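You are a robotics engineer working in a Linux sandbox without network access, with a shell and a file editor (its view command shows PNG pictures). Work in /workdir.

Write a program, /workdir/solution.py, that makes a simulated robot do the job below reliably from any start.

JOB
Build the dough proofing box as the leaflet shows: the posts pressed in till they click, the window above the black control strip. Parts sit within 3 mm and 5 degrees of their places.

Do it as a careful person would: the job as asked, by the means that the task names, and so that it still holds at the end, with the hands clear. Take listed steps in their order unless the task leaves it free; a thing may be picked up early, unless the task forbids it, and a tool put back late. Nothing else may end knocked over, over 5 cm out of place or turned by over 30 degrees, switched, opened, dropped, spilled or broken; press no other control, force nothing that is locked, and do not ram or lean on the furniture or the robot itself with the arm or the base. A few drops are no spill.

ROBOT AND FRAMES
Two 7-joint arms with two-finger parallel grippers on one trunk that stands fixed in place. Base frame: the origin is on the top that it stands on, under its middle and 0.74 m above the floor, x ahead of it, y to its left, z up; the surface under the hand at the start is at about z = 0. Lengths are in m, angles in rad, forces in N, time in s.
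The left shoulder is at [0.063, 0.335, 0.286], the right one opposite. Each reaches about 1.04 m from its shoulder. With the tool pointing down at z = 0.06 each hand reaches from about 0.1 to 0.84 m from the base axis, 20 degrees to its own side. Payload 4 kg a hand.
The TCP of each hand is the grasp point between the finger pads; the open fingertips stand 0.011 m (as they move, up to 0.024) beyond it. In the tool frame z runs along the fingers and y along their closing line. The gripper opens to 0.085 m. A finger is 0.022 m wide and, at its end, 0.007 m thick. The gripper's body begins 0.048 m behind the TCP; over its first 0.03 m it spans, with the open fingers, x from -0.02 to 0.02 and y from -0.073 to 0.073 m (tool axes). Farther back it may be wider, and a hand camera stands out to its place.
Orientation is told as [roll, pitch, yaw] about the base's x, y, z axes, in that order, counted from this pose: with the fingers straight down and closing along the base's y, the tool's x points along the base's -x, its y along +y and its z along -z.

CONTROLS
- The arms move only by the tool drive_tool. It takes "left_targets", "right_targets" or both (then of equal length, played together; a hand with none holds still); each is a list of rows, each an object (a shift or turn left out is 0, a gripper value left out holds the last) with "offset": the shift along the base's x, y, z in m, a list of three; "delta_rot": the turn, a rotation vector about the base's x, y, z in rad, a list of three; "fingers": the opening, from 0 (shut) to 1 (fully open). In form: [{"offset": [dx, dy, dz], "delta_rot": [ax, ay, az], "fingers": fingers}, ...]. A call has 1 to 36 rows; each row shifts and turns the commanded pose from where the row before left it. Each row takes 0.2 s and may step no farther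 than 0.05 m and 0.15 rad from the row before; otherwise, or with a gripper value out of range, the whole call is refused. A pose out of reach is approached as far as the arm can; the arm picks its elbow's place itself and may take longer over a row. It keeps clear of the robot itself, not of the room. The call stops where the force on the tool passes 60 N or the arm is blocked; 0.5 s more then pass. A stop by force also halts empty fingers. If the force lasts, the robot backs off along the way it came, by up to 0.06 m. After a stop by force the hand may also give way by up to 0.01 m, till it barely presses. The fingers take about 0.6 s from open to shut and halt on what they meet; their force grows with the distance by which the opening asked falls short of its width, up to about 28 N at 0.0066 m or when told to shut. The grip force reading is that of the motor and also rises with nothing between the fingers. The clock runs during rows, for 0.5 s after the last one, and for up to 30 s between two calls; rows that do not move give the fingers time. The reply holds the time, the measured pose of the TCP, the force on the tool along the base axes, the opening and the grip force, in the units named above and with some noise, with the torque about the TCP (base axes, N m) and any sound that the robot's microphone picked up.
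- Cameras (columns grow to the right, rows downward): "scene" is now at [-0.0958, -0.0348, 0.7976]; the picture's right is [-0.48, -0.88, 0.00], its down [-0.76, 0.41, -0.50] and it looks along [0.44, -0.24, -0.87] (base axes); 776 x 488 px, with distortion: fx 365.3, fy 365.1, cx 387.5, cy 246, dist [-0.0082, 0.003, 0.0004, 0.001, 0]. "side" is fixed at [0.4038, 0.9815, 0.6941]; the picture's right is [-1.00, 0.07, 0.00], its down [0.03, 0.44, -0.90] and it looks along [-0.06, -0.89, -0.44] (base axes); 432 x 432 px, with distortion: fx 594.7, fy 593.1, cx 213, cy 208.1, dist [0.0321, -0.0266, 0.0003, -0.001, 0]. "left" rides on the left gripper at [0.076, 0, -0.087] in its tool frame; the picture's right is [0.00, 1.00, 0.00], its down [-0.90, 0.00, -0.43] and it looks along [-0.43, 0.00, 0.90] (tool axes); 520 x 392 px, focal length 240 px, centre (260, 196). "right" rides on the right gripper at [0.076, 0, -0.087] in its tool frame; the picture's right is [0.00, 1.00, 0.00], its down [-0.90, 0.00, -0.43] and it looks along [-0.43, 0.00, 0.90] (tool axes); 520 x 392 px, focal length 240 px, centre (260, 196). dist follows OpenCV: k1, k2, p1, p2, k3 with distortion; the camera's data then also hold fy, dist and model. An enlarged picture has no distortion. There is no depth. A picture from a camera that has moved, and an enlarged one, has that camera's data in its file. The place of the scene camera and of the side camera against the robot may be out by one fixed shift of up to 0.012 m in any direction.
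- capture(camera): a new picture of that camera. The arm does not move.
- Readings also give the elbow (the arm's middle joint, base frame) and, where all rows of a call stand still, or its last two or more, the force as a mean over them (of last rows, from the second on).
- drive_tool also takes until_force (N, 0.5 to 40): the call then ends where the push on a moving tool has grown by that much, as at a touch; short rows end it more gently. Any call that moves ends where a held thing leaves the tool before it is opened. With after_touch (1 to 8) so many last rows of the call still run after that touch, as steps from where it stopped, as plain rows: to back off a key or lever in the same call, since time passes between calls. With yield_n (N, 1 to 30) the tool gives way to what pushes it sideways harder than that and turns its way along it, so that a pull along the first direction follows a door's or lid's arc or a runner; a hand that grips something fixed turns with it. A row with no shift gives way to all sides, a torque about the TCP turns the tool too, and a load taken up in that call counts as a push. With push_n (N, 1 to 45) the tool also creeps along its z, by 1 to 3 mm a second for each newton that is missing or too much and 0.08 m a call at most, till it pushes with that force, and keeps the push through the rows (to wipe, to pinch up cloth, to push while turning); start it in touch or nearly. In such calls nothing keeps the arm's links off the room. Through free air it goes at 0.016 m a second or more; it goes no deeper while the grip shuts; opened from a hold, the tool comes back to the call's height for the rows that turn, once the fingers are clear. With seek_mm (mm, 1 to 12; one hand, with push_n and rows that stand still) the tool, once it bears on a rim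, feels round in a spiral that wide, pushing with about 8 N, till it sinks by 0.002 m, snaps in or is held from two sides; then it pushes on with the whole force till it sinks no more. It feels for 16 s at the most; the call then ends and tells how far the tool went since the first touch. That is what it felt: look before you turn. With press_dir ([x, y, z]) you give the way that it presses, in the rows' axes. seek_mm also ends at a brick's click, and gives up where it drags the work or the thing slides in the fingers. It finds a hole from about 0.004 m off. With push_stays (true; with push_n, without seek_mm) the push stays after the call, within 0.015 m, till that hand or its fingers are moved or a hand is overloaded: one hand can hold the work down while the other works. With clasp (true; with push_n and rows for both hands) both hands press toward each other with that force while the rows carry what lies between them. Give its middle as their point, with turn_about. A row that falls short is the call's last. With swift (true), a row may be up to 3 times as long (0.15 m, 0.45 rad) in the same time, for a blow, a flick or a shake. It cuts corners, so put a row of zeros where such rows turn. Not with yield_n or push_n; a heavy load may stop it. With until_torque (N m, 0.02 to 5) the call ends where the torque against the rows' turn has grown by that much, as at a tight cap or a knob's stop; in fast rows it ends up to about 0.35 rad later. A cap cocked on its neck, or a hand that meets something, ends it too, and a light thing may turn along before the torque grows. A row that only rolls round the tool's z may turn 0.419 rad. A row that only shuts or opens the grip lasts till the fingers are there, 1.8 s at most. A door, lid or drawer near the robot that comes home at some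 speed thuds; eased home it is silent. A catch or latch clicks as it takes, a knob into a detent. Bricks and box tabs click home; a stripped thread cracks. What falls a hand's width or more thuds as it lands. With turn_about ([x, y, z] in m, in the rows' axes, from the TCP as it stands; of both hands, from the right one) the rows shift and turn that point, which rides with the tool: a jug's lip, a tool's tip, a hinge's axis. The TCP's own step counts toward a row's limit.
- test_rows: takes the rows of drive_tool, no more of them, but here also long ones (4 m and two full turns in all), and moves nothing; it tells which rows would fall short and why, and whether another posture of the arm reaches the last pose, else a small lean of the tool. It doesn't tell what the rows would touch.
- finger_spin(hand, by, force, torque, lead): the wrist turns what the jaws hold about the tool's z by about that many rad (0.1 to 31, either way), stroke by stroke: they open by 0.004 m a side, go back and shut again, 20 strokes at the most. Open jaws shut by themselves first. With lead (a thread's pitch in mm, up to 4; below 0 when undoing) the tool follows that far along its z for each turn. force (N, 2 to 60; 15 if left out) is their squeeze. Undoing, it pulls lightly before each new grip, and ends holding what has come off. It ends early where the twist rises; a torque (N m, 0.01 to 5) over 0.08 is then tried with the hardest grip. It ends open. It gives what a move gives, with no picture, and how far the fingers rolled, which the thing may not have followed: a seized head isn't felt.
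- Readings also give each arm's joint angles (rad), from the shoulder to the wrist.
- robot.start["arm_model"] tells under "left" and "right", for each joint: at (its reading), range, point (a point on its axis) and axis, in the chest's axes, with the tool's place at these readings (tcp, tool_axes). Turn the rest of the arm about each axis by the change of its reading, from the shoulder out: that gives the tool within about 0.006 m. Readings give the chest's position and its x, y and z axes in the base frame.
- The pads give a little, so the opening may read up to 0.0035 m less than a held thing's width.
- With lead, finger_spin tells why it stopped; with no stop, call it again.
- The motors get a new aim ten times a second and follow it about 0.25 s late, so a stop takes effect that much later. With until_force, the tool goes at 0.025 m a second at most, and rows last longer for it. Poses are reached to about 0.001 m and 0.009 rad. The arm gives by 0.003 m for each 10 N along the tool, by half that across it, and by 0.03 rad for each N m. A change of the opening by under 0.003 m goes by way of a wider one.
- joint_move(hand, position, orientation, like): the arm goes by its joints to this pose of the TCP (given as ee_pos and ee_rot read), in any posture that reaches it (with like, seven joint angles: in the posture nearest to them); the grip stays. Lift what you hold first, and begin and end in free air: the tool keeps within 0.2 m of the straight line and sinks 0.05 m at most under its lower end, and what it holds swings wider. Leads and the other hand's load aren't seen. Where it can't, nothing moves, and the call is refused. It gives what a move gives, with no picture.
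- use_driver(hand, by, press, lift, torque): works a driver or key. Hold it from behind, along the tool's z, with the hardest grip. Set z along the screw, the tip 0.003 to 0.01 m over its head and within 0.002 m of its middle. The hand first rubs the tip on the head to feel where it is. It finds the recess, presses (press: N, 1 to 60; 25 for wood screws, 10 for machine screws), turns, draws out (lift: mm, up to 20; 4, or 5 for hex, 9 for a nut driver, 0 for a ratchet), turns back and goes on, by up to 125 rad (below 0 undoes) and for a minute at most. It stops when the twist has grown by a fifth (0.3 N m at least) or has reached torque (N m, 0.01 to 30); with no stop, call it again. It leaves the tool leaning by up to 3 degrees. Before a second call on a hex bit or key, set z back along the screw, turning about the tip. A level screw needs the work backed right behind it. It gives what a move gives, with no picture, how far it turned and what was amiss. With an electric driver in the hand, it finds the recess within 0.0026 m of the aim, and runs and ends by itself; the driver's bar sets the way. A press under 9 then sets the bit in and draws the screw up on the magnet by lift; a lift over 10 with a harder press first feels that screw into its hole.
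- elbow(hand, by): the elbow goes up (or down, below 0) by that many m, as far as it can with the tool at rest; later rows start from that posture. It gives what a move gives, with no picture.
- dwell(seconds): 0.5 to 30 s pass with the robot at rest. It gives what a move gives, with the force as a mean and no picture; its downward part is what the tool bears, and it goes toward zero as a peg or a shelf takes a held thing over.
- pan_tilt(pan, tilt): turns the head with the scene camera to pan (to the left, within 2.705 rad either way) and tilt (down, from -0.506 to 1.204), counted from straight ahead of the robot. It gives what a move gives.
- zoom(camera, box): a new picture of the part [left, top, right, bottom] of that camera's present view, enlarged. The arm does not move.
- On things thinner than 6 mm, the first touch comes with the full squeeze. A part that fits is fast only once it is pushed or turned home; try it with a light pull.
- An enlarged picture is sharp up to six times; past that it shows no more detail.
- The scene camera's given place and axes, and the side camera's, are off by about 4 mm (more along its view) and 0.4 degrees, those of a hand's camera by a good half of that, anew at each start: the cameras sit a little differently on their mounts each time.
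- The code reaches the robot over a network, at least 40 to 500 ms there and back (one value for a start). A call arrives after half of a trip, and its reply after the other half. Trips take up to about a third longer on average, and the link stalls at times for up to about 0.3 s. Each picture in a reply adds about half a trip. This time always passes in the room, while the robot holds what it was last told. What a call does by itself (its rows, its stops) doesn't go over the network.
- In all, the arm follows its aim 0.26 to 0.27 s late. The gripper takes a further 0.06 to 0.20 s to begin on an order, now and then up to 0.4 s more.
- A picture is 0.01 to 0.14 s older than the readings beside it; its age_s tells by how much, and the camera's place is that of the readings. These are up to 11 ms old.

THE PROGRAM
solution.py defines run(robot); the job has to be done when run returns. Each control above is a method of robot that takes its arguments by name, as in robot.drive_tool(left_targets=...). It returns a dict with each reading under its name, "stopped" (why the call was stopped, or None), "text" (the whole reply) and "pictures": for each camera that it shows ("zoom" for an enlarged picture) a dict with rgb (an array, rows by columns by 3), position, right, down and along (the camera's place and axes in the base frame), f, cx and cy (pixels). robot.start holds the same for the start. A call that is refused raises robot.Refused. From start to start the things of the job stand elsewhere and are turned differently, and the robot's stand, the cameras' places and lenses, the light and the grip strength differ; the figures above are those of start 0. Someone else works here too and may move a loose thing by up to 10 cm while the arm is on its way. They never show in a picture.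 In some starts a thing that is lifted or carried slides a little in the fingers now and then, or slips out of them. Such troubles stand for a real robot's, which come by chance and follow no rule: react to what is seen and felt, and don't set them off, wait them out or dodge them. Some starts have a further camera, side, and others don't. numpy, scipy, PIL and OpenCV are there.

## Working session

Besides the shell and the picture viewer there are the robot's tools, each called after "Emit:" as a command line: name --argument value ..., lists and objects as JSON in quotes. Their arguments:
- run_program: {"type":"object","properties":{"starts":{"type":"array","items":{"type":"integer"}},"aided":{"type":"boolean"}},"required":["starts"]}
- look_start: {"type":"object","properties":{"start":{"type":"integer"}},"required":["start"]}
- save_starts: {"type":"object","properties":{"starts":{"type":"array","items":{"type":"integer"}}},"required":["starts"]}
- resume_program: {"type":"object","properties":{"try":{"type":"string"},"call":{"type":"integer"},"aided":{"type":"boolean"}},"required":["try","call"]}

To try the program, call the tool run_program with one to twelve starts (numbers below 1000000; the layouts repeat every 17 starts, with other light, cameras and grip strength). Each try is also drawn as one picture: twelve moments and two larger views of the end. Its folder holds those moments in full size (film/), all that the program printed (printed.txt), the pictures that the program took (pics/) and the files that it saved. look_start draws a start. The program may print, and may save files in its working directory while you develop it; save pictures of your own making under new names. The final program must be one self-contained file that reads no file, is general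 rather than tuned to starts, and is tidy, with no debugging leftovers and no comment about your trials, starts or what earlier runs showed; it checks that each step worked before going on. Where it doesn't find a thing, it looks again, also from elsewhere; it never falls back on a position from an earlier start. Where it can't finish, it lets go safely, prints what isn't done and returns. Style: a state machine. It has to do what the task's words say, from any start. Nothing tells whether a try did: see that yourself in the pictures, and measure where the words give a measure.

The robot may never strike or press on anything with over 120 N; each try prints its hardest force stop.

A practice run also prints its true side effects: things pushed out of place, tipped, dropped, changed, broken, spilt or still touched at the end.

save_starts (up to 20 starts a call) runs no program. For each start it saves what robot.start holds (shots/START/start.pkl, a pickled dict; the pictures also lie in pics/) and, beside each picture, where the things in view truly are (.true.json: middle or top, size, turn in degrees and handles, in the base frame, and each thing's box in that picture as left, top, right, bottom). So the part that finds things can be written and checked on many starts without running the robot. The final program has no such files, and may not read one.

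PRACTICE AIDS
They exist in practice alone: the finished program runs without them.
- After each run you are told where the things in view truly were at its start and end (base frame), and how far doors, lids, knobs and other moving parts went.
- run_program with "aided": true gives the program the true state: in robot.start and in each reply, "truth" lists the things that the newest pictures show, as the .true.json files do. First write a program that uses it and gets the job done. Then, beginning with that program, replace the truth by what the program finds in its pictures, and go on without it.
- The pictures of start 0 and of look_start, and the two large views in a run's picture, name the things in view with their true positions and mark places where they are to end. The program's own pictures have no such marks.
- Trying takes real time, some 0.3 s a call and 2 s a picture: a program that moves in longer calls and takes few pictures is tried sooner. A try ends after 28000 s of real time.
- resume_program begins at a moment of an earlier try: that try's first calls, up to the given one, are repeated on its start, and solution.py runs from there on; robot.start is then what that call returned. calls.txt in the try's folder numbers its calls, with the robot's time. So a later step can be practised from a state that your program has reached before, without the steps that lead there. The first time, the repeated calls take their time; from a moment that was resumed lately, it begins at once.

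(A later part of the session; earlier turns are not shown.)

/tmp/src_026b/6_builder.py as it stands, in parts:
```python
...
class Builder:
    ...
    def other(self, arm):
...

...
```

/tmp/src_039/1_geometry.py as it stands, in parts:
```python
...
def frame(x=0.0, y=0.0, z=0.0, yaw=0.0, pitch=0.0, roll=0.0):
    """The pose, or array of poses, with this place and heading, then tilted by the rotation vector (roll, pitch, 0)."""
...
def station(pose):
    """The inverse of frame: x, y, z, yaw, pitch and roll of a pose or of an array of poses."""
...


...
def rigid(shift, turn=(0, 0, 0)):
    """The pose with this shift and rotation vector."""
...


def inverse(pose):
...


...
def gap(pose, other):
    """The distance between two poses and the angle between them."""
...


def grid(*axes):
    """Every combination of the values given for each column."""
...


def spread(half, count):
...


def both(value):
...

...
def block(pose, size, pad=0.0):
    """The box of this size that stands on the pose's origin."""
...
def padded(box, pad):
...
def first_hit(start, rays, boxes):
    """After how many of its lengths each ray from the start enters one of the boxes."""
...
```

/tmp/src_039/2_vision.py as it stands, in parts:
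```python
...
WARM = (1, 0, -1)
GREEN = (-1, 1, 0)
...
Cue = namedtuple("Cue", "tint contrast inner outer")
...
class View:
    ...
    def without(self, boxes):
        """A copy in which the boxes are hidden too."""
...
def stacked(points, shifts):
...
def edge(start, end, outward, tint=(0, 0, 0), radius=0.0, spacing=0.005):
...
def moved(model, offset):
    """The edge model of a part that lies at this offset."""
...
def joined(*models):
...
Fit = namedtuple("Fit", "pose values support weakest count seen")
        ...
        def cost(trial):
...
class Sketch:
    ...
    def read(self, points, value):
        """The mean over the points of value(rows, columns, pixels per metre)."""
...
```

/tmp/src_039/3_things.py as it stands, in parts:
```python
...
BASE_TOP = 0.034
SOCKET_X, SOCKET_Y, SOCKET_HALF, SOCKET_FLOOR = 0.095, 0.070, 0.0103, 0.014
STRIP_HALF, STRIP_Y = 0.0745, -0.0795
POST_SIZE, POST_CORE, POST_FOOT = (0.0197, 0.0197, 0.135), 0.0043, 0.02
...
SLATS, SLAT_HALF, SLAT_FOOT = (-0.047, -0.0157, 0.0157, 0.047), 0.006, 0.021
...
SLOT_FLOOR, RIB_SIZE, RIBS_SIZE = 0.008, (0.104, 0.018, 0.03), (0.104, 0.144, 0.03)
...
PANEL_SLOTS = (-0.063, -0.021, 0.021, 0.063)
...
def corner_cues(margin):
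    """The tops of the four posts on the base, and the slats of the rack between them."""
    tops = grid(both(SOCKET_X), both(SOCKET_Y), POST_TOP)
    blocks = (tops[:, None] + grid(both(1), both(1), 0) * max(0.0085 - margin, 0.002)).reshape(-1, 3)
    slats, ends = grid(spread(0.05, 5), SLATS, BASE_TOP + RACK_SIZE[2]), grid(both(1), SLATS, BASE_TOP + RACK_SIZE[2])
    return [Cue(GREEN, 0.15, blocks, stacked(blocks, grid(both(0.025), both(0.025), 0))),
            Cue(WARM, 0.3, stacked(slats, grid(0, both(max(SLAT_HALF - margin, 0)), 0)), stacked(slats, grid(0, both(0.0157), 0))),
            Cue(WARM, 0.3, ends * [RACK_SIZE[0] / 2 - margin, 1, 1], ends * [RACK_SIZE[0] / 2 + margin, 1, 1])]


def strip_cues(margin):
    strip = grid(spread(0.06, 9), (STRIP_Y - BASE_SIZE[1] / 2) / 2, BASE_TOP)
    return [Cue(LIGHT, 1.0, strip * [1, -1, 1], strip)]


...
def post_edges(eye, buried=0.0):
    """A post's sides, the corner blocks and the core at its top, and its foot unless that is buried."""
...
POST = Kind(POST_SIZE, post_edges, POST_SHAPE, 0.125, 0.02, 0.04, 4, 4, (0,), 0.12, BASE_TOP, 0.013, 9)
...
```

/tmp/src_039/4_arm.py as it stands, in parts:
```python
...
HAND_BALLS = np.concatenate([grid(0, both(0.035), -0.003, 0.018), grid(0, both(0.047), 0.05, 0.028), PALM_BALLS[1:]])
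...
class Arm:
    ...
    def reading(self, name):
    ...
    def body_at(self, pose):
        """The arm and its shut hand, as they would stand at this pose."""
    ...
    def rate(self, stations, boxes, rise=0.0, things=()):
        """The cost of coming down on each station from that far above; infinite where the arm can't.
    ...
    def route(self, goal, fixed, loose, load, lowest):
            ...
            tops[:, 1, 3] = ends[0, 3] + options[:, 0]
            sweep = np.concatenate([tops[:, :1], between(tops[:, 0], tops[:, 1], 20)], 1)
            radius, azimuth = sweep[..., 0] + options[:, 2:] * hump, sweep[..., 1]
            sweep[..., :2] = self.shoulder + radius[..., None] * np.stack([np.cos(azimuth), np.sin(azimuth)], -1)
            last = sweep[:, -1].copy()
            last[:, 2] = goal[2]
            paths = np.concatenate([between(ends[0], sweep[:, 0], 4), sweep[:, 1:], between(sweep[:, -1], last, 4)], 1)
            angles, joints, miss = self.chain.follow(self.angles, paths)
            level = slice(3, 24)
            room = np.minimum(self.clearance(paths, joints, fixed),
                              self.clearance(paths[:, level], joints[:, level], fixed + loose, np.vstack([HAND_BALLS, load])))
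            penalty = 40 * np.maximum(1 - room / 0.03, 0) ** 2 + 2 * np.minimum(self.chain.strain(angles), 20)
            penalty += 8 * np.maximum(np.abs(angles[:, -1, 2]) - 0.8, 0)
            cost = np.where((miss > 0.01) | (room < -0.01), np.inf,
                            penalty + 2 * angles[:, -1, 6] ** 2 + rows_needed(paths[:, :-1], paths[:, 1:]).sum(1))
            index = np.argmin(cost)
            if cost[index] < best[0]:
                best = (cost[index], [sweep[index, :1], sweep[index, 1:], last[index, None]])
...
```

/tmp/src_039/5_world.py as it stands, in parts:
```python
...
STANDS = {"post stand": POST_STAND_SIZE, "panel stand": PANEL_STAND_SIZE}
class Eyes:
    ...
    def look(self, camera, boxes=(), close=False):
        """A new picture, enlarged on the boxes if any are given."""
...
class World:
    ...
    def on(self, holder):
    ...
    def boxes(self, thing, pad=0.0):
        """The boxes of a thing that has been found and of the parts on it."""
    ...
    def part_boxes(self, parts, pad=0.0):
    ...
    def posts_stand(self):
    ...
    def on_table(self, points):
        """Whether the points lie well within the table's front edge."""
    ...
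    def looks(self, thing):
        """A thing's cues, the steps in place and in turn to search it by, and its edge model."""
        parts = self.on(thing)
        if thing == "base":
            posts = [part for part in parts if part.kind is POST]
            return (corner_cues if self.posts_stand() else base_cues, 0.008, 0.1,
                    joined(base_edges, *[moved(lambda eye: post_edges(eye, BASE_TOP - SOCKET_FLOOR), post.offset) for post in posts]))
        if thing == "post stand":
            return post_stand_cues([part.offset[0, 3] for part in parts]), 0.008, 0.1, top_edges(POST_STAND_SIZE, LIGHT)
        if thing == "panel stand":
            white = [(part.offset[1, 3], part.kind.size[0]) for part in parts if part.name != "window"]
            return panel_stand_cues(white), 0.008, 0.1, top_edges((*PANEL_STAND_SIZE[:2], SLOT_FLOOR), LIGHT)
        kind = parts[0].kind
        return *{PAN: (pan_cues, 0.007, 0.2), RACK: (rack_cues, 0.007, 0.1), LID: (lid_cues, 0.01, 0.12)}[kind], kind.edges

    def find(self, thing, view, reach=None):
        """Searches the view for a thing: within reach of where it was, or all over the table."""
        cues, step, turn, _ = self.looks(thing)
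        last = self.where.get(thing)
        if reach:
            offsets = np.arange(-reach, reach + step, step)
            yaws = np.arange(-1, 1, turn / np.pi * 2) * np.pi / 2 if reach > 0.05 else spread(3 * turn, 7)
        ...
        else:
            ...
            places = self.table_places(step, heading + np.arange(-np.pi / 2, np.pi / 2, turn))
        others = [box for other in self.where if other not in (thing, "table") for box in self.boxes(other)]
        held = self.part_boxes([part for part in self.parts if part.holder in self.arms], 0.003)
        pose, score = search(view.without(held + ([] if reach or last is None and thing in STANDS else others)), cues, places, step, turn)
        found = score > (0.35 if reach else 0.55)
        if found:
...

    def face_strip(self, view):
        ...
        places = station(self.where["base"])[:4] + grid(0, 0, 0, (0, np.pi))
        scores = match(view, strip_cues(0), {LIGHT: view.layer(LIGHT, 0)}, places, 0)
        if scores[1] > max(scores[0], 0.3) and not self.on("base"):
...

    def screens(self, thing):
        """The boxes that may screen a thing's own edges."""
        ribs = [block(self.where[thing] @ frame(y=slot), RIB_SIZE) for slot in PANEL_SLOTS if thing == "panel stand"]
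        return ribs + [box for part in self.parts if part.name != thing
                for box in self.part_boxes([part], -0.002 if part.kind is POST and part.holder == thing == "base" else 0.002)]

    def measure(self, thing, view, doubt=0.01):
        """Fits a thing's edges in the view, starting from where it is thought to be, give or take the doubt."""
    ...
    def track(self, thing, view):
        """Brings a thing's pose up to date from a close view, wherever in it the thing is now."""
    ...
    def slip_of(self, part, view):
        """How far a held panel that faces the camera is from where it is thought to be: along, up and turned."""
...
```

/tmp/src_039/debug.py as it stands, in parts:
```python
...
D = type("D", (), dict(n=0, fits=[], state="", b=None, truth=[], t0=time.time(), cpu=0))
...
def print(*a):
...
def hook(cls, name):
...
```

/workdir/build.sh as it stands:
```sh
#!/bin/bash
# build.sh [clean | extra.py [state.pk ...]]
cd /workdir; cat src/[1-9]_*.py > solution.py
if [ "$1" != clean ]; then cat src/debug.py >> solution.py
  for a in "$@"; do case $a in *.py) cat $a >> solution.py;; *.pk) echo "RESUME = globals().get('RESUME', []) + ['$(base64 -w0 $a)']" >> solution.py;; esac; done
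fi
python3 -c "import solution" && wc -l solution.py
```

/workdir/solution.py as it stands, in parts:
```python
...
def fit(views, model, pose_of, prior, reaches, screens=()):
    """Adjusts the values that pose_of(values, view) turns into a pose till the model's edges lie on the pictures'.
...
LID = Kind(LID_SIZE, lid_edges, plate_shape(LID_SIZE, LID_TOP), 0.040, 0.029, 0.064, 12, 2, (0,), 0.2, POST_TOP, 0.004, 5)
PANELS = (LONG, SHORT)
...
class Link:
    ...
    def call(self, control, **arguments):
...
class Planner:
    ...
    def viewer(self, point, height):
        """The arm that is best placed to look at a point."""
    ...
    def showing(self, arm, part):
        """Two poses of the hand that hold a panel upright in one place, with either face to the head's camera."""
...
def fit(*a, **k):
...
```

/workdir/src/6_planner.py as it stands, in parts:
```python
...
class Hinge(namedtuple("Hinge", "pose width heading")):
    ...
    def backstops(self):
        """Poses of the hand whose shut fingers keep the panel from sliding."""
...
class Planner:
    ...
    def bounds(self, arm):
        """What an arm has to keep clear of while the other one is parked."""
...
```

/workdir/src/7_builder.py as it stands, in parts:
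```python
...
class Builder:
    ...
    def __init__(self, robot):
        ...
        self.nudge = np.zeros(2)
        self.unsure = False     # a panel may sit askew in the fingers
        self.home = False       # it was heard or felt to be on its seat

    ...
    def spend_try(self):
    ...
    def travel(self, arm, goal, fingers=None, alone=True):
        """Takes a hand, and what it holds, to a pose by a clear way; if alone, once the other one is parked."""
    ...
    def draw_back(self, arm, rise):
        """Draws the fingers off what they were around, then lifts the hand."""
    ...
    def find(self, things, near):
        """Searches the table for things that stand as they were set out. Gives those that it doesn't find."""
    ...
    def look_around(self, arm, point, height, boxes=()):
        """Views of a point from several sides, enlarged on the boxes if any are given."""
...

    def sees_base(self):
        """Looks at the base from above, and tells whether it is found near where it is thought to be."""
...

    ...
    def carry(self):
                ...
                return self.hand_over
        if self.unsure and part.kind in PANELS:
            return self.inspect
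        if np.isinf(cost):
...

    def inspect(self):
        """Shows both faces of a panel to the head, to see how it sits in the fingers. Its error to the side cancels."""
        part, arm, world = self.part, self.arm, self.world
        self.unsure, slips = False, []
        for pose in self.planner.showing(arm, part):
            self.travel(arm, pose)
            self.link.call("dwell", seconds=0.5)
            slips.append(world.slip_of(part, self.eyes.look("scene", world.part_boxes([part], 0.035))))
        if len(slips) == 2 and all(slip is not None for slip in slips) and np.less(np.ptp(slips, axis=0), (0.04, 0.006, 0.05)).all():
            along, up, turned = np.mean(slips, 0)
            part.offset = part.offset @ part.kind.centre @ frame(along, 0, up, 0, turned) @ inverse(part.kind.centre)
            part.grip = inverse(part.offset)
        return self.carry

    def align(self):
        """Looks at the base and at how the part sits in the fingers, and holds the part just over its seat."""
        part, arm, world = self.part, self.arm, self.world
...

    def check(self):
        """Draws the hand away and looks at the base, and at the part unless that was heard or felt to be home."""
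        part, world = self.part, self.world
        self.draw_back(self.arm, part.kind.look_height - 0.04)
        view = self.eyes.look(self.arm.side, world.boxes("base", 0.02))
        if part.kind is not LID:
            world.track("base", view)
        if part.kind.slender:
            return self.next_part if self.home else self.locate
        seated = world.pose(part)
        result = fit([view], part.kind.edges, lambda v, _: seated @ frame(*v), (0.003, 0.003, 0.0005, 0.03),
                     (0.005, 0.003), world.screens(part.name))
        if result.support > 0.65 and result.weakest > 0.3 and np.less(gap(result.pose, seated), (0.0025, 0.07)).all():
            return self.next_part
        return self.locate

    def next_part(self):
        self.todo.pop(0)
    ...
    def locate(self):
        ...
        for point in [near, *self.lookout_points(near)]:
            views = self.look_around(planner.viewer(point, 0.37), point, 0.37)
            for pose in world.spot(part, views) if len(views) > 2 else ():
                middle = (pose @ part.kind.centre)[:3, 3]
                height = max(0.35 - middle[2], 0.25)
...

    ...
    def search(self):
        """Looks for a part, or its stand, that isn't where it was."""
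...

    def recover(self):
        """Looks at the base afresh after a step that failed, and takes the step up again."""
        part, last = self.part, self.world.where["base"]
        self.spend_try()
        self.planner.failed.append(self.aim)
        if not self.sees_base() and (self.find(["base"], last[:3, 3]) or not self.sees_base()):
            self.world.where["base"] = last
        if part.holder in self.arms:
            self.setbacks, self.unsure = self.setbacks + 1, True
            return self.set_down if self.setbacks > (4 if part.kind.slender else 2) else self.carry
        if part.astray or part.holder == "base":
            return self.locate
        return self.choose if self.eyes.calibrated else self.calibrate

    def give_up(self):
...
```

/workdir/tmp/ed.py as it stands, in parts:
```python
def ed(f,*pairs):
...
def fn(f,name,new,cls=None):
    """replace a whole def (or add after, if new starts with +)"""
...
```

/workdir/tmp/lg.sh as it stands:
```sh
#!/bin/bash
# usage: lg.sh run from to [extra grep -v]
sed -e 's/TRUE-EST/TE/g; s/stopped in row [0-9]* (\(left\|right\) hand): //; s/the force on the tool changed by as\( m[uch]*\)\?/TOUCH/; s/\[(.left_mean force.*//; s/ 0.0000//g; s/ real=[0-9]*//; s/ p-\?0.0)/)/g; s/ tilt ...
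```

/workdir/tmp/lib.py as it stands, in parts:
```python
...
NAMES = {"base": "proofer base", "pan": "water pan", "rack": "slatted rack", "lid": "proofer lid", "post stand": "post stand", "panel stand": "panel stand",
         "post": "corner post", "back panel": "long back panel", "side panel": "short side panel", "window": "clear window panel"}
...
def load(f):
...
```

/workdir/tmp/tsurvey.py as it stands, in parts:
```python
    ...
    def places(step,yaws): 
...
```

```bash
cd /workdir; bash tmp/lg.sh 040_start78 0 999 | cut -c1-150 | grep -v "measure base\|find base" | head -50; tail -3 runs/040_start78/log.txt; uptime; ps aux --sort=-%cpu | head -4 | cut -c1-150
```

```text
 plan Scoop left cost 39.70 reach(-0.0851 -0.0135 0.0892 y57.3 p-90.0) grip(0.0985 0.0253 y0.0 p90.0) 
#236 t=453 SCOOP back panel
 #240 l (0.4353 -0.1842 0.0385 y-65.1 p-16.1 r-36) F [0.0, 0.2, -0.9] T [-0.02, -0.01, -0.01] op 0.0323 
 #244 l (0.4352 -0.1852 0.0412 y-65.3 p-16.6 r-37) F [0.0, 1.8, 4.4] T [-0.41, 0.66, -0.09] op 0.0235 
#245 t=483 LIFT back panel
#246 t=485 CARRY back panel
 plan Meeting right cost 3.63 reach(0.0000 0.1060 y180.0) grip(0.0000 0.1060 y180.0) giver_pose(0.4606 -0.0600 0.2897 y76.6 p42.6 r-33) 
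#246 t=485 HAND_OVER back panel
 #249 hold 0.00 nominal TE(-0.8 0.1 4.1 y11.1 tilt131) fit TE(1.5 0.1 1.9 y11.2 tilt131) p0.4
 #251 r (0.4625 -0.1905 0.2812 y-78.4 p37.9 r33) F [-0.5, 0.2, -0.5] T [0.01, 0.0, -0.02] op 0.0315 
 #255 r (0.4639 -0.1920 0.2828 y-78.1 p38.3 r33) F [-0.2, -1.1, 0.3] T [0.01, 0.05, -0.02] op 0.0038 
 #256 l (0.4603 -0.0612 0.2892 y76.5 p42.7 r-34) F [-0.2, 0.5, -0.5] T [-0.05, 0.02, -0.02] op 0.0319 
 #258 hold 0.00 nominal TE(2.4 0.3 0.2 y12.0 tilt131) fit TE(1.8 0.3 0.9 y12.1 tilt131) p0.5
#258 t=516 CARRY back panel
#258 t=516 INSPECT back panel
 #264 slip [-1.5 -7.4 1.3] 0.80/148 w0.04 TE(1.6 -0.2 1.2 y0.4 tilt179)
 #268 slip [ 5.1 -8. 1.1] 0.76/141 w0.04 TE(1.9 -0.3 1.1 y0.4 tilt179)
#268 t=545 CARRY back panel
 seat (0.0000 0.0700 0.0340 y180.0) hand (0.3270 -0.2806 0.2980 y15.7 p1.4)
#269 t=551 ALIGN back panel
 #271 hold 0.00 nominal TE(0.4 0.4 9.1 y0.3 tilt180) fit TE(0.4 0.4 9.1 y0.3 tilt180) p0.0
 #273 r (0.3267 -0.2805 0.2701 y15.7 p1.5) F [0.4, 0.5, -1.1] T [0.0, 0.02, 0.01] op 0.0038 
 #277 r (0.3253 -0.2812 0.2544 y15.5 p1.9) F [-0.2, 2.0, 0.2] T [0.16, 0.05, -0.04] op 0.0038 
 #278 r (0.3254 -0.2812 0.2261 y15.5 p1.6) F [-1.2, 2.5, -0.5] T [0.17, 0.08, -0.01] op 0.0038 
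 #279 r (0.3265 -0.2807 0.1957 y15.5 p1.6) F [-1.4, 3.4, 0.2] T [0.18, 0.1, 0.01] op 0.0038 
 #280 r (0.3257 -0.2804 0.1654 y15.5 p1.5) F [-0.1, 2.5, -0.2] T [0.18, 0.02, -0.02] op 0.0038 
 #281 r (0.3264 -0.2804 0.1444 y15.5 p1.9) F [-1.4, 5.1, 5.2] T [0.14, 0.26, -0.04] op 0.0038 
 over seat -3.9 False
 #282 r (0.3264 -0.2804 0.1444 y15.5 p1.9) F [0.0, 0.5, -0.7] T [0.01, 0.01, -0.03] op 0.0321 
#282 t=576 TAMP back panel
 #284 r (0.3260 -0.2822 0.1848 y15.0 p1.9) F [-0.7, -0.1, 0.0] T [-0.03, 0.02, 0.01] op 0.0 
 #285 r (0.3256 -0.2818 0.1727 y15.0 p1.9) F [0.5, 0.2, 1.2] T [0.0, -0.05, -0.01] op 0.0 TOUCH 
 tamp True 0.1
 placed back panel TE(-0.4 -0.8 -0.3 y-0.4 tilt180) fit 0.92/371 [-1.2 -0.5 0.4 -0.1]
The proofing box is built.
    placed back panel  TRUE-EST(-0.4 -0.8 -0.3 y-0.4 tilt180) fit 0.92/371 [-1.2 -0.5  0.4 -0.1]
#287 t=584 real=1006 CHOOSE 
The proofing box is built.
 01:56:11 up 12:53,  0 users,  load average: 0.01, 0.06, 0.15
USER       PID %CPU %MEM    VSZ   RSS TTY      STAT START   TIME COMMAND
root         1  0.4  0.3  67480 14708 ?        S<Ll Dec22   3:23 /process_api --firecracker-init --addr 0.0.0.0:2024 --max-ws-buffer-size 32768 --bloc
root      9003  0.2  0.0      0     0 ?        I    Dec22   0:19 [kdamond.0]
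```

```bash
cd /workdir; grep -E "^#" runs/040_start78/log.txt | cut -c1-50 | tr '\n' ';'
```

```text
#236 t=453 real=712 CHOOSE back panel;#236 t=453 real=713 SCOOP back panel;#245 t=483 real=766 LIFT back panel;#246 t=485 real=770 CARRY back panel;#246 t=485 real=774 HAND_OVER back panel;#258 t=516 real=843 CARRY back panel;#258 t=516 real=843 INSPECT back panel;#268 t=545 real=916 CARRY back panel;#269 t=551 real=928 ALIGN back panel;#276 t=558 real=946 SEAT back panel;#281 t=574 real=984 RELEASE back panel;#282 t=576 real=989 TAMP back panel;#285 t=581 real=999 CHECK back panel;#287 t=584 real=1006 CHOOSE ;
```

```bash
cd /workdir; cat > /tmp/t8.py <<'E'
exec(open('/workdir/tmp/lib.py').read())
import re
for d in sorted(glob.glob('/workdir/runs/0*')):
    F=sorted(glob.glob(d+'/v*.pkl'),key=lambda f:int(re.search(r'/v(\d+)',f)[1])); last={}; out=[]
    if len(F)<20: continue
    for f in F:
        try: v=pickle.load(open(f,'rb'))
        except Exception: continue
        T=v['truth']; names=[t['name'] for t in T]
        for t in T:
            n=t['name']
            if n in('corner post','short side panel','leaflet'): continue
            c=np.array(t['centre']); cur=NAMES.get(v['part'].rstrip(' 1234'))
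            if n in last and np.linalg.norm(c-last[n][0])>0.012 and abs(c[2]-last[n][0][2])<0.002 and (n!=cur or v['state'] in('approach','calibrate','survey')) and last[n][1]!=n+'x':
                out.append('%s %.0fmm@%s'%(n,1e3*np.linalg.norm(c-last[n][0]),os.path.basename(f)[:-4]))
            last[n]=(c,n+'x' if n==cur and v['state'] not in('approach','calibrate','survey') else '')
    if out: print(os.path.basename(d),out[:4])
E
python3 /tmp/t8.py | cut -c1-250
```

```text
011_start10 ['slatted rack 55mm@v053_rack_approach_right']
011_start12 ['water pan 56mm@v029_pan_approach_right']
011_start8 ['slatted rack 80mm@v048_rack_approach_right']
012_start40 ['thumb nut 70mm@v125_post2_calibrate_right', 'thumb nut 70mm@v166_post2_calibrate_left']
012_start44 ['water pan 63mm@v026_pan_approach_right']
013_start50 ['slatted rack 61mm@v050_rack_approach_right']
013_start53 ['proofer lid 65mm@v359_lid_approach_left']
028_start35 ['proofer lid 86mm@v363_lid_approach_right', 'proofer base 40mm@v395_lid_recover_left', 'water pan 39mm@v395_lid_recover_left', 'slatted rack 38mm@v395_lid_recover_left']
028_start56 ['slatted rack 53mm@v071_rack_approach_right']
029_start59 ['water pan 64mm@v043_pan_approach_right']
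030_start66 ['proofer base 27mm@v382_sidepanel2_locate_right', 'water pan 26mm@v382_sidepanel2_locate_right', 'slatted rack 27mm@v382_sidepanel2_locate_right', 'long back panel 37mm@v382_sidepanel2_locate_right']
030_start67 ['slatted rack 86mm@v073_rack_approach_right']
032_start68 ['proofer lid 13mm@v1406_window_align_right']
032_start80 ['proofer base 59mm@v564_window_recover_right', 'water pan 59mm@v564_window_recover_right', 'slatted rack 59mm@v564_window_recover_right', 'long back panel 51mm@v564_window_recover_right']
032_start82 ['post stand 20mm@v262_backpanel_locate_left']
032_start83 ['long back panel 18mm@v602_sidepanel2_locate_left', 'proofer base 31mm@v1148_sidepanel2_locate_right', 'water pan 30mm@v1148_sidepanel2_locate_right', 'slatted rack 30mm@v1148_sidepanel2_locate_right']
```

```bash
cd /workdir; python3 - <<'E'
exec(open('tmp/ed.py').read())
fn('7_builder.py','sees_base','''+
    def review_base(self):
        """Brings the base's pose up to date, wherever on the table it is now."""
        last = self.world.where["base"]
        if not self.sees_base() and (self.find(["base"], last[:3, 3]) or not self.sees_base()):
            self.world.where["base"] = last
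''')
fn('7_builder.py','recover','''
    def recover(self):
        """Looks at things afresh after a step that failed, and takes the step up again."""
        part = self.part
        self.spend_try()
        self.planner.failed.append(self.aim)
        if part.holder in self.arms:
            self.setbacks += 1
            return self.set_down if self.setbacks > (4 if part.kind.slender else 2) else self.inspect
        self.review_base()
        if part.astray or part.holder == "base":
            return self.locate
        return self.choose if self.eyes.calibrated else self.calibrate
''')
fn('7_builder.py','inspect','''
    def inspect(self):
        """Looks where the base is, and shows both faces of a panel to the head to see how it sits in the fingers."""
        part, arm, world = self.part, self.arm, self.world
        self.unsure, slips = False, []
        self.review_base()
        for pose in self.planner.showing(arm, part) if part.kind in PANELS else ():
            self.travel(arm, pose)
            self.link.call("dwell", seconds=0.5)
            slips += world.slips_of(part, self.eyes.look("scene", world.part_boxes([part], 0.035)))
        if len(slips) == 2 and np.less(np.ptp(slips, axis=0), (0.04, 0.007, 0.05)).all():
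            along, up, turned = np.mean(slips, 0)   # the camera's own error to the side cancels
            part.offset = part.offset @ part.kind.centre @ frame(along, 0, up, 0, turned) @ inverse(part.kind.centre)
            part.grip = inverse(part.offset)
        return self.carry
''')
ed('7_builder.py','''        if self.unsure and part.kind in PANELS:
''','''        if self.unsure:
''','# a panel may sit askew in the fingers','# it was taken from where it fell, so it may sit askew or have shoved the base',
'slips += world.slips_of(part, self.eyes.look("scene", world.part_boxes([part], 0.035)))','slips.append(world.slip_of(part, self.eyes.look("scene", world.part_boxes([part], 0.035))))',
'''        if len(slips) == 2 and np.less''','''        slips = [slip for slip in slips if slip is not None]
        if len(slips) == 2 and np.less''',
'''            views = self.look_around(planner.viewer(point, 0.37), point, 0.37)
''','''            views = self.look_around(planner.viewer(point, 0.37), point, 0.37)
            world.note_shove(views)
''')
fn('7_builder.py','check','''
    def check(self):
        """Draws the hand away and looks at the base, and at the part unless that was heard or felt to be home."""
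        part, world = self.part, self.world
        self.draw_back(self.arm, part.kind.look_height - 0.04)
        aimed_at = world.pose(part)
        view = self.eyes.look(self.arm.side, world.boxes("base", 0.02))
        if part.kind is not LID:
            world.track("base", view)
        seated = world.pose(part)
        if part.kind.slender:
            return self.next_part if self.home and gap(aimed_at, seated)[0] < 0.006 else self.locate
        result = fit([view], part.kind.edges, lambda v, _: seated @ frame(*v), (0.003, 0.003, 0.0005, 0.03),
                     (0.005, 0.003), world.screens(part.name))
        seen = result.support > 0.65 and result.weakest > 0.3
        return self.next_part if seen and np.less(gap(result.pose, seated), (0.0025, 0.07)).all() else self.locate
''')
fn('5_world.py','track','''+
    def note_shove(self, views):
        """Brings the base's pose up to date if wide views show that it has been shoved."""
        last = self.where["base"]
        if any(self.track("base", view) for view in views) and np.less(gap(last, self.where["base"]), (0.003, 0.025)).all():
            self.where["base"] = last
''')
E
./build.sh clean; cat > tmp/lint.py <<'E'
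import ast,re,collections
s=open('/workdir/solution.py').read(); t=ast.parse(s); W=collections.Counter(re.findall(r'\w+',s))
print('once:',[w for w in {n.name for n in ast.walk(t) if isinstance(n,(ast.FunctionDef,ast.ClassDef))}|{n.id for n in ast.walk(t) if isinstance(n,ast.Name) and isinstance(n.ctx,ast.Store)}|{n.attr for n in ast.walk(t) if isinstance(n,ast.Attribute) and isinstance(n.ctx,ast.Store)}|{a.asname or a.name for n in ast.walk(t) if isinstance(n,(ast.Import,ast.ImportFrom)) for a in n.names} if W[w]==1])
for f in ast.walk(t):
    if isinstance(f,ast.FunctionDef):
        st={n.id for n in ast.walk(f) if isinstance(n,ast.Name) and isinstance(n.ctx,ast.Store)}|{a.arg for a in f.args.args}; ld={n.id for n in ast.walk(f) if isinstance(n,ast.Name) and isinstance(n.ctx,ast.Load)}
        if st-ld-{'_','self'}: print('unused in',f.name,st-ld-{'_','self'})
print('long',collections.Counter(len(l)//5*5 for l in s.split('\n') if len(l)>120))
for i,l in enumerate(s.split('\n')):
    if len(l)>125: print(i+1,l)
E
python3 tmp/lint.py; sed -n 1,20p src/1_geometry.py
```

```text
2432 solution.py
once: ['STRIP_HALF']
unused in strip_cues {'margin'}
long Counter({120: 21, 125: 9, 130: 6, 135: 4})
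428     return Fit(pose_of(values, views[0]), values, met.sum() / max(1, seen.sum()), np.min((met + 1) / (seen + 1)), met.sum(), seen.sum())
614             Cue(WARM, 0.3, stacked(slats, grid(0, both(max(SLAT_HALF - margin, 0)), 0)), stacked(slats, grid(0, both(0.0157), 0))),
709         edges += [edge(middle + first * along, middle + last * along, side, tint, spacing=0.001) for middle, first, last in spans]
1074         return rigid(self.reading("ee_pos"), Rotation.from_euler("xyz", self.reading("ee_rot")).as_rotvec()) @ frame(yaw=np.pi)
1147                               self.clearance(paths[:, level], joints[:, level], fixed + loose, np.vstack([HAND_BALLS, load])))
1340                     joined(base_edges, *[moved(lambda eye: post_edges(eye, BASE_TOP - SOCKET_FLOOR), post.offset) for post in posts]))
1362         pose, score = search(view.without(held + ([] if reach or last is None and thing in STANDS else others)), cues, places, step, turn)
1382                 for box in self.part_boxes([part], -0.002 if part.kind is POST and part.holder == thing == "base" else 0.002)]
1420             return [fit([view], part.kind.edges, lambda v, _: start @ frame(*v) @ part.offset, prior, reaches) for start in starts]
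1643             cost[live] = 3 * np.maximum(1 - free / 0.003, 0) + arm.rate(station(hands[live]), bounds or self.bounds(arm), rise, solids)
1739                     if np.isfinite(stops[index]) and self.world.on_table(np.array([backstops[index], lifts[0]])[:, :3, 3]).all():
1767         cost += np.where(off_centre < 0.85, 2 * np.abs(turn) + 3 * np.linalg.norm(places[0, :, :2, 3] - arm.pose[:2, 3], axis=1), np.inf)
1770             links = self.at_rest[arm.other.side] + [padded(box, 0.01) for hand in hands[:, index] for box in arm.body_at(hand)[:4]]
1797         x, y, z, turn, spin = grid((0.32, 0.42, 0.52), spread(0.12, 3), (0.36, 0.42), spread(0.5, 3), np.arange(12) * np.pi / 6).T
"""Builds the dough proofing box in the leaflet's order.

Pan, rack, four posts, back panel, two side panels, window, lid. A state machine
(class Builder) takes each part through find, grip, carry, align, seat, release
and check. Poses are 4x4 matrices. A part's frame has its origin under its middle
and x along its long side; a hand's frame has x toward its camera and z up its wrist.
"""
import contextlib
import itertools
from collections import namedtuple
from dataclasses import dataclass

import cv2
import numpy as np
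from scipy.optimize import least_squares
from scipy.spatial.transform import Rotation

# ---------------------------------------------------------------- geometry
```

```bash
cd /workdir; python3 - <<'E'
exec(open('tmp/ed.py').read())
ed('3_things.py','STRIP_HALF, STRIP_Y = 0.0745, -0.0795','STRIP_Y = -0.0795','def strip_cues(margin):','def strip_cues():',
'''    return [Cue(GREEN, 0.15, blocks, stacked(blocks, grid(both(0.025), both(0.025), 0))),
            Cue(WARM, 0.3, stacked(slats, grid(0, both(max(SLAT_HALF - margin, 0)), 0)), stacked(slats, grid(0, both(0.0157), 0))),
''','''    return [Cue(GREEN, 0.15, blocks, stacked(blocks, grid(both(0.025), both(0.025), 0))),
            Cue(WARM, 0.3, *[stacked(slats, grid(0, both(aside), 0)) for aside in (max(SLAT_HALF - margin, 0), 0.0157)]),
''','''        edges += [edge(middle + first * along, middle + last * along, side, tint, spacing=0.001) for middle, first, last in spans]
''','''        edges += [edge(middle + first * along, middle + last * along, side, tint, spacing=0.001)
                  for middle, first, last in spans]
''')
ed('2_vision.py','''    return Fit(pose_of(values, views[0]), values, met.sum() / max(1, seen.sum()), np.min((met + 1) / (seen + 1)), met.sum(), seen.sum())
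''','''    support, weakest = met.sum() / max(1, seen.sum()), np.min((met + 1) / (seen + 1))
    return Fit(pose_of(values, views[0]), values, support, weakest, met.sum(), seen.sum())
''')
ed('4_arm.py','''        return rigid(self.reading("ee_pos"), Rotation.from_euler("xyz", self.reading("ee_rot")).as_rotvec()) @ frame(yaw=np.pi)
''','''        turn = Rotation.from_euler("xyz", self.reading("ee_rot")).as_rotvec()
        return rigid(self.reading("ee_pos"), turn) @ frame(yaw=np.pi)
''','''            level = slice(3, 24)
''','''            level, balls = slice(3, 24), np.vstack([HAND_BALLS, load])
''','fixed + loose, np.vstack([HAND_BALLS, load])))','fixed + loose, balls))')
ed('5_world.py','strip_cues(0)','strip_cues()','''            posts = [part for part in parts if part.kind is POST]
            return (corner_cues if self.posts_stand() else base_cues, 0.008, 0.1,
                    joined(base_edges, *[moved(lambda eye: post_edges(eye, BASE_TOP - SOCKET_FLOOR), post.offset) for post in posts]))
''','''            posts = [moved(lambda eye: post_edges(eye, BASE_TOP - SOCKET_FLOOR), part.offset)
                     for part in parts if part.kind is POST]
            return corner_cues if self.posts_stand() else base_cues, 0.008, 0.1, joined(base_edges, *posts)
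''','''        others = [box for other in self.where if other not in (thing, "table") for box in self.boxes(other)]
        held = self.part_boxes([part for part in self.parts if part.holder in self.arms], 0.003)
        pose, score = search(view.without(held + ([] if reach or last is None and thing in STANDS else others)), cues, places, step, turn)
''','''        ignored = self.part_boxes([part for part in self.parts if part.holder in self.arms], 0.003)
        if not reach and (thing in self.where or thing not in STANDS):
            ignored += [box for other in self.where if other not in (thing, "table") for box in self.boxes(other)]
        pose, score = search(view.without(ignored), cues, places, step, turn)
''','''        ribs = [block(self.where[thing] @ frame(y=slot), RIB_SIZE) for slot in PANEL_SLOTS if thing == "panel stand"]
        return ribs + [box for part in self.parts if part.name != thing
                for box in self.part_boxes([part], -0.002 if part.kind is POST and part.holder == thing == "base" else 0.002)]
''','''        ribs = [block(self.where[thing] @ frame(y=slot), RIB_SIZE) for slot in PANEL_SLOTS if thing == "panel stand"]
        own = [part for part in self.on("base") if part.kind is POST and thing == "base"]
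        others = [part for part in self.parts if part.name != thing and part not in own]
        return ribs + self.part_boxes(own, -0.002) + self.part_boxes(others, 0.002)
''','''            return [fit([view], part.kind.edges, lambda v, _: start @ frame(*v) @ part.offset, prior, reaches) for start in starts]
''','''            return [fit([view], part.kind.edges, lambda v, _: start @ frame(*v) @ part.offset, prior, reaches)
                    for start in starts]
''')
ed('6_planner.py','''            cost[live] = 3 * np.maximum(1 - free / 0.003, 0) + arm.rate(station(hands[live]), bounds or self.bounds(arm), rise, solids)
''','''            cost[live] = arm.rate(station(hands[live]), bounds or self.bounds(arm), rise, solids)
            cost[live] += 3 * np.maximum(1 - free / 0.003, 0)
''','''                    if np.isfinite(stops[index]) and self.world.on_table(np.array([backstops[index], lifts[0]])[:, :3, 3]).all():
''','''                    fingertips = np.array([backstops[index], lifts[0]])[:, :3, 3]
                    if np.isfinite(stops[index]) and self.world.on_table(fingertips).all():
''','''        cost += np.where(off_centre < 0.85, 2 * np.abs(turn) + 3 * np.linalg.norm(places[0, :, :2, 3] - arm.pose[:2, 3], axis=1), np.inf)
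''','''        cost += np.where(off_centre < 0.85, 2 * np.abs(turn) + 3 * np.hypot(x - arm.pose[0, 3], y - arm.pose[1, 3]), np.inf)
''','''            links = self.at_rest[arm.other.side] + [padded(box, 0.01) for hand in hands[:, index] for box in arm.body_at(hand)[:4]]
            cost[index] += 20 * np.isfinite(first_hit(view.eye, corners[index] - view.eye, links)).mean()
''','''            links = [padded(box, 0.01) for hand in hands[:, index] for box in arm.body_at(hand)[:4]]
            screened = first_hit(view.eye, corners[index] - view.eye, links + self.at_rest[arm.other.side])
            cost[index] += 20 * np.isfinite(screened).mean()
''','''        x, y, z, turn, spin = grid((0.32, 0.42, 0.52), spread(0.12, 3), (0.36, 0.42), spread(0.5, 3), np.arange(12) * np.pi / 6).T
''','''        x, y, z, turn, spin = grid((0.32, 0.42, 0.52), spread(0.12, 3), (0.36, 0.42), spread(0.5, 3),
                                   np.arange(12) * np.pi / 6).T
''')
E
./build.sh clean; python3 tmp/lint.py
cat > tmp/inj3.py <<'E'

LIMIT = 950
DROPS = None
@hook(Link, "call")
def _(old, self, control, **a):
    global DROPS, RNG
    if DROPS is None:
        RNG = np.random.default_rng(int(np.asarray(self.robot.start["pictures"]["scene"]["rgb"]).sum()) % 99991 if self.robot.start.get("pictures") else 1)
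        DROPS = [*RNG.choice(["back panel", "side panel 1", "side panel 2", "window"], 2, replace=False), RNG.choice(["post 1", "post 2", "post 3", "post 4"]), RNG.choice(["pan", "rack", "lid", "lid"])]
    b = D.b
    if control == "drive_tool" and D.state == "carry" and b.part.name in DROPS and b.arm.side + "_targets" in a:
        key = b.arm.side + "_targets"; rows = a[key]
        if len(rows) > 6:
            DROPS.remove(b.part.name); k = int(1 + RNG.uniform() ** 1.5 * (len(rows) - 2))
            print("INJECT", b.part.name, k, "of", len(rows))
            rows = [dict(r) for r in rows[:k + 4]]; rows[k]["fingers"] = min(1.0, b.part.kind.width / 0.085 + 0.35)
            old(self, control, **{key: rows + [{}] * (len(rows) < 36)})
            r = old(self, control, **{key: [{"fingers": 0.0}]}); r["stopped"] = "injected"
            return r
    return old(self, control, **a)
E
./build.sh tmp/inj3.py
```

```text
2442 solution.py
once: []
long Counter({120: 23, 125: 5})
2600 solution.py
```

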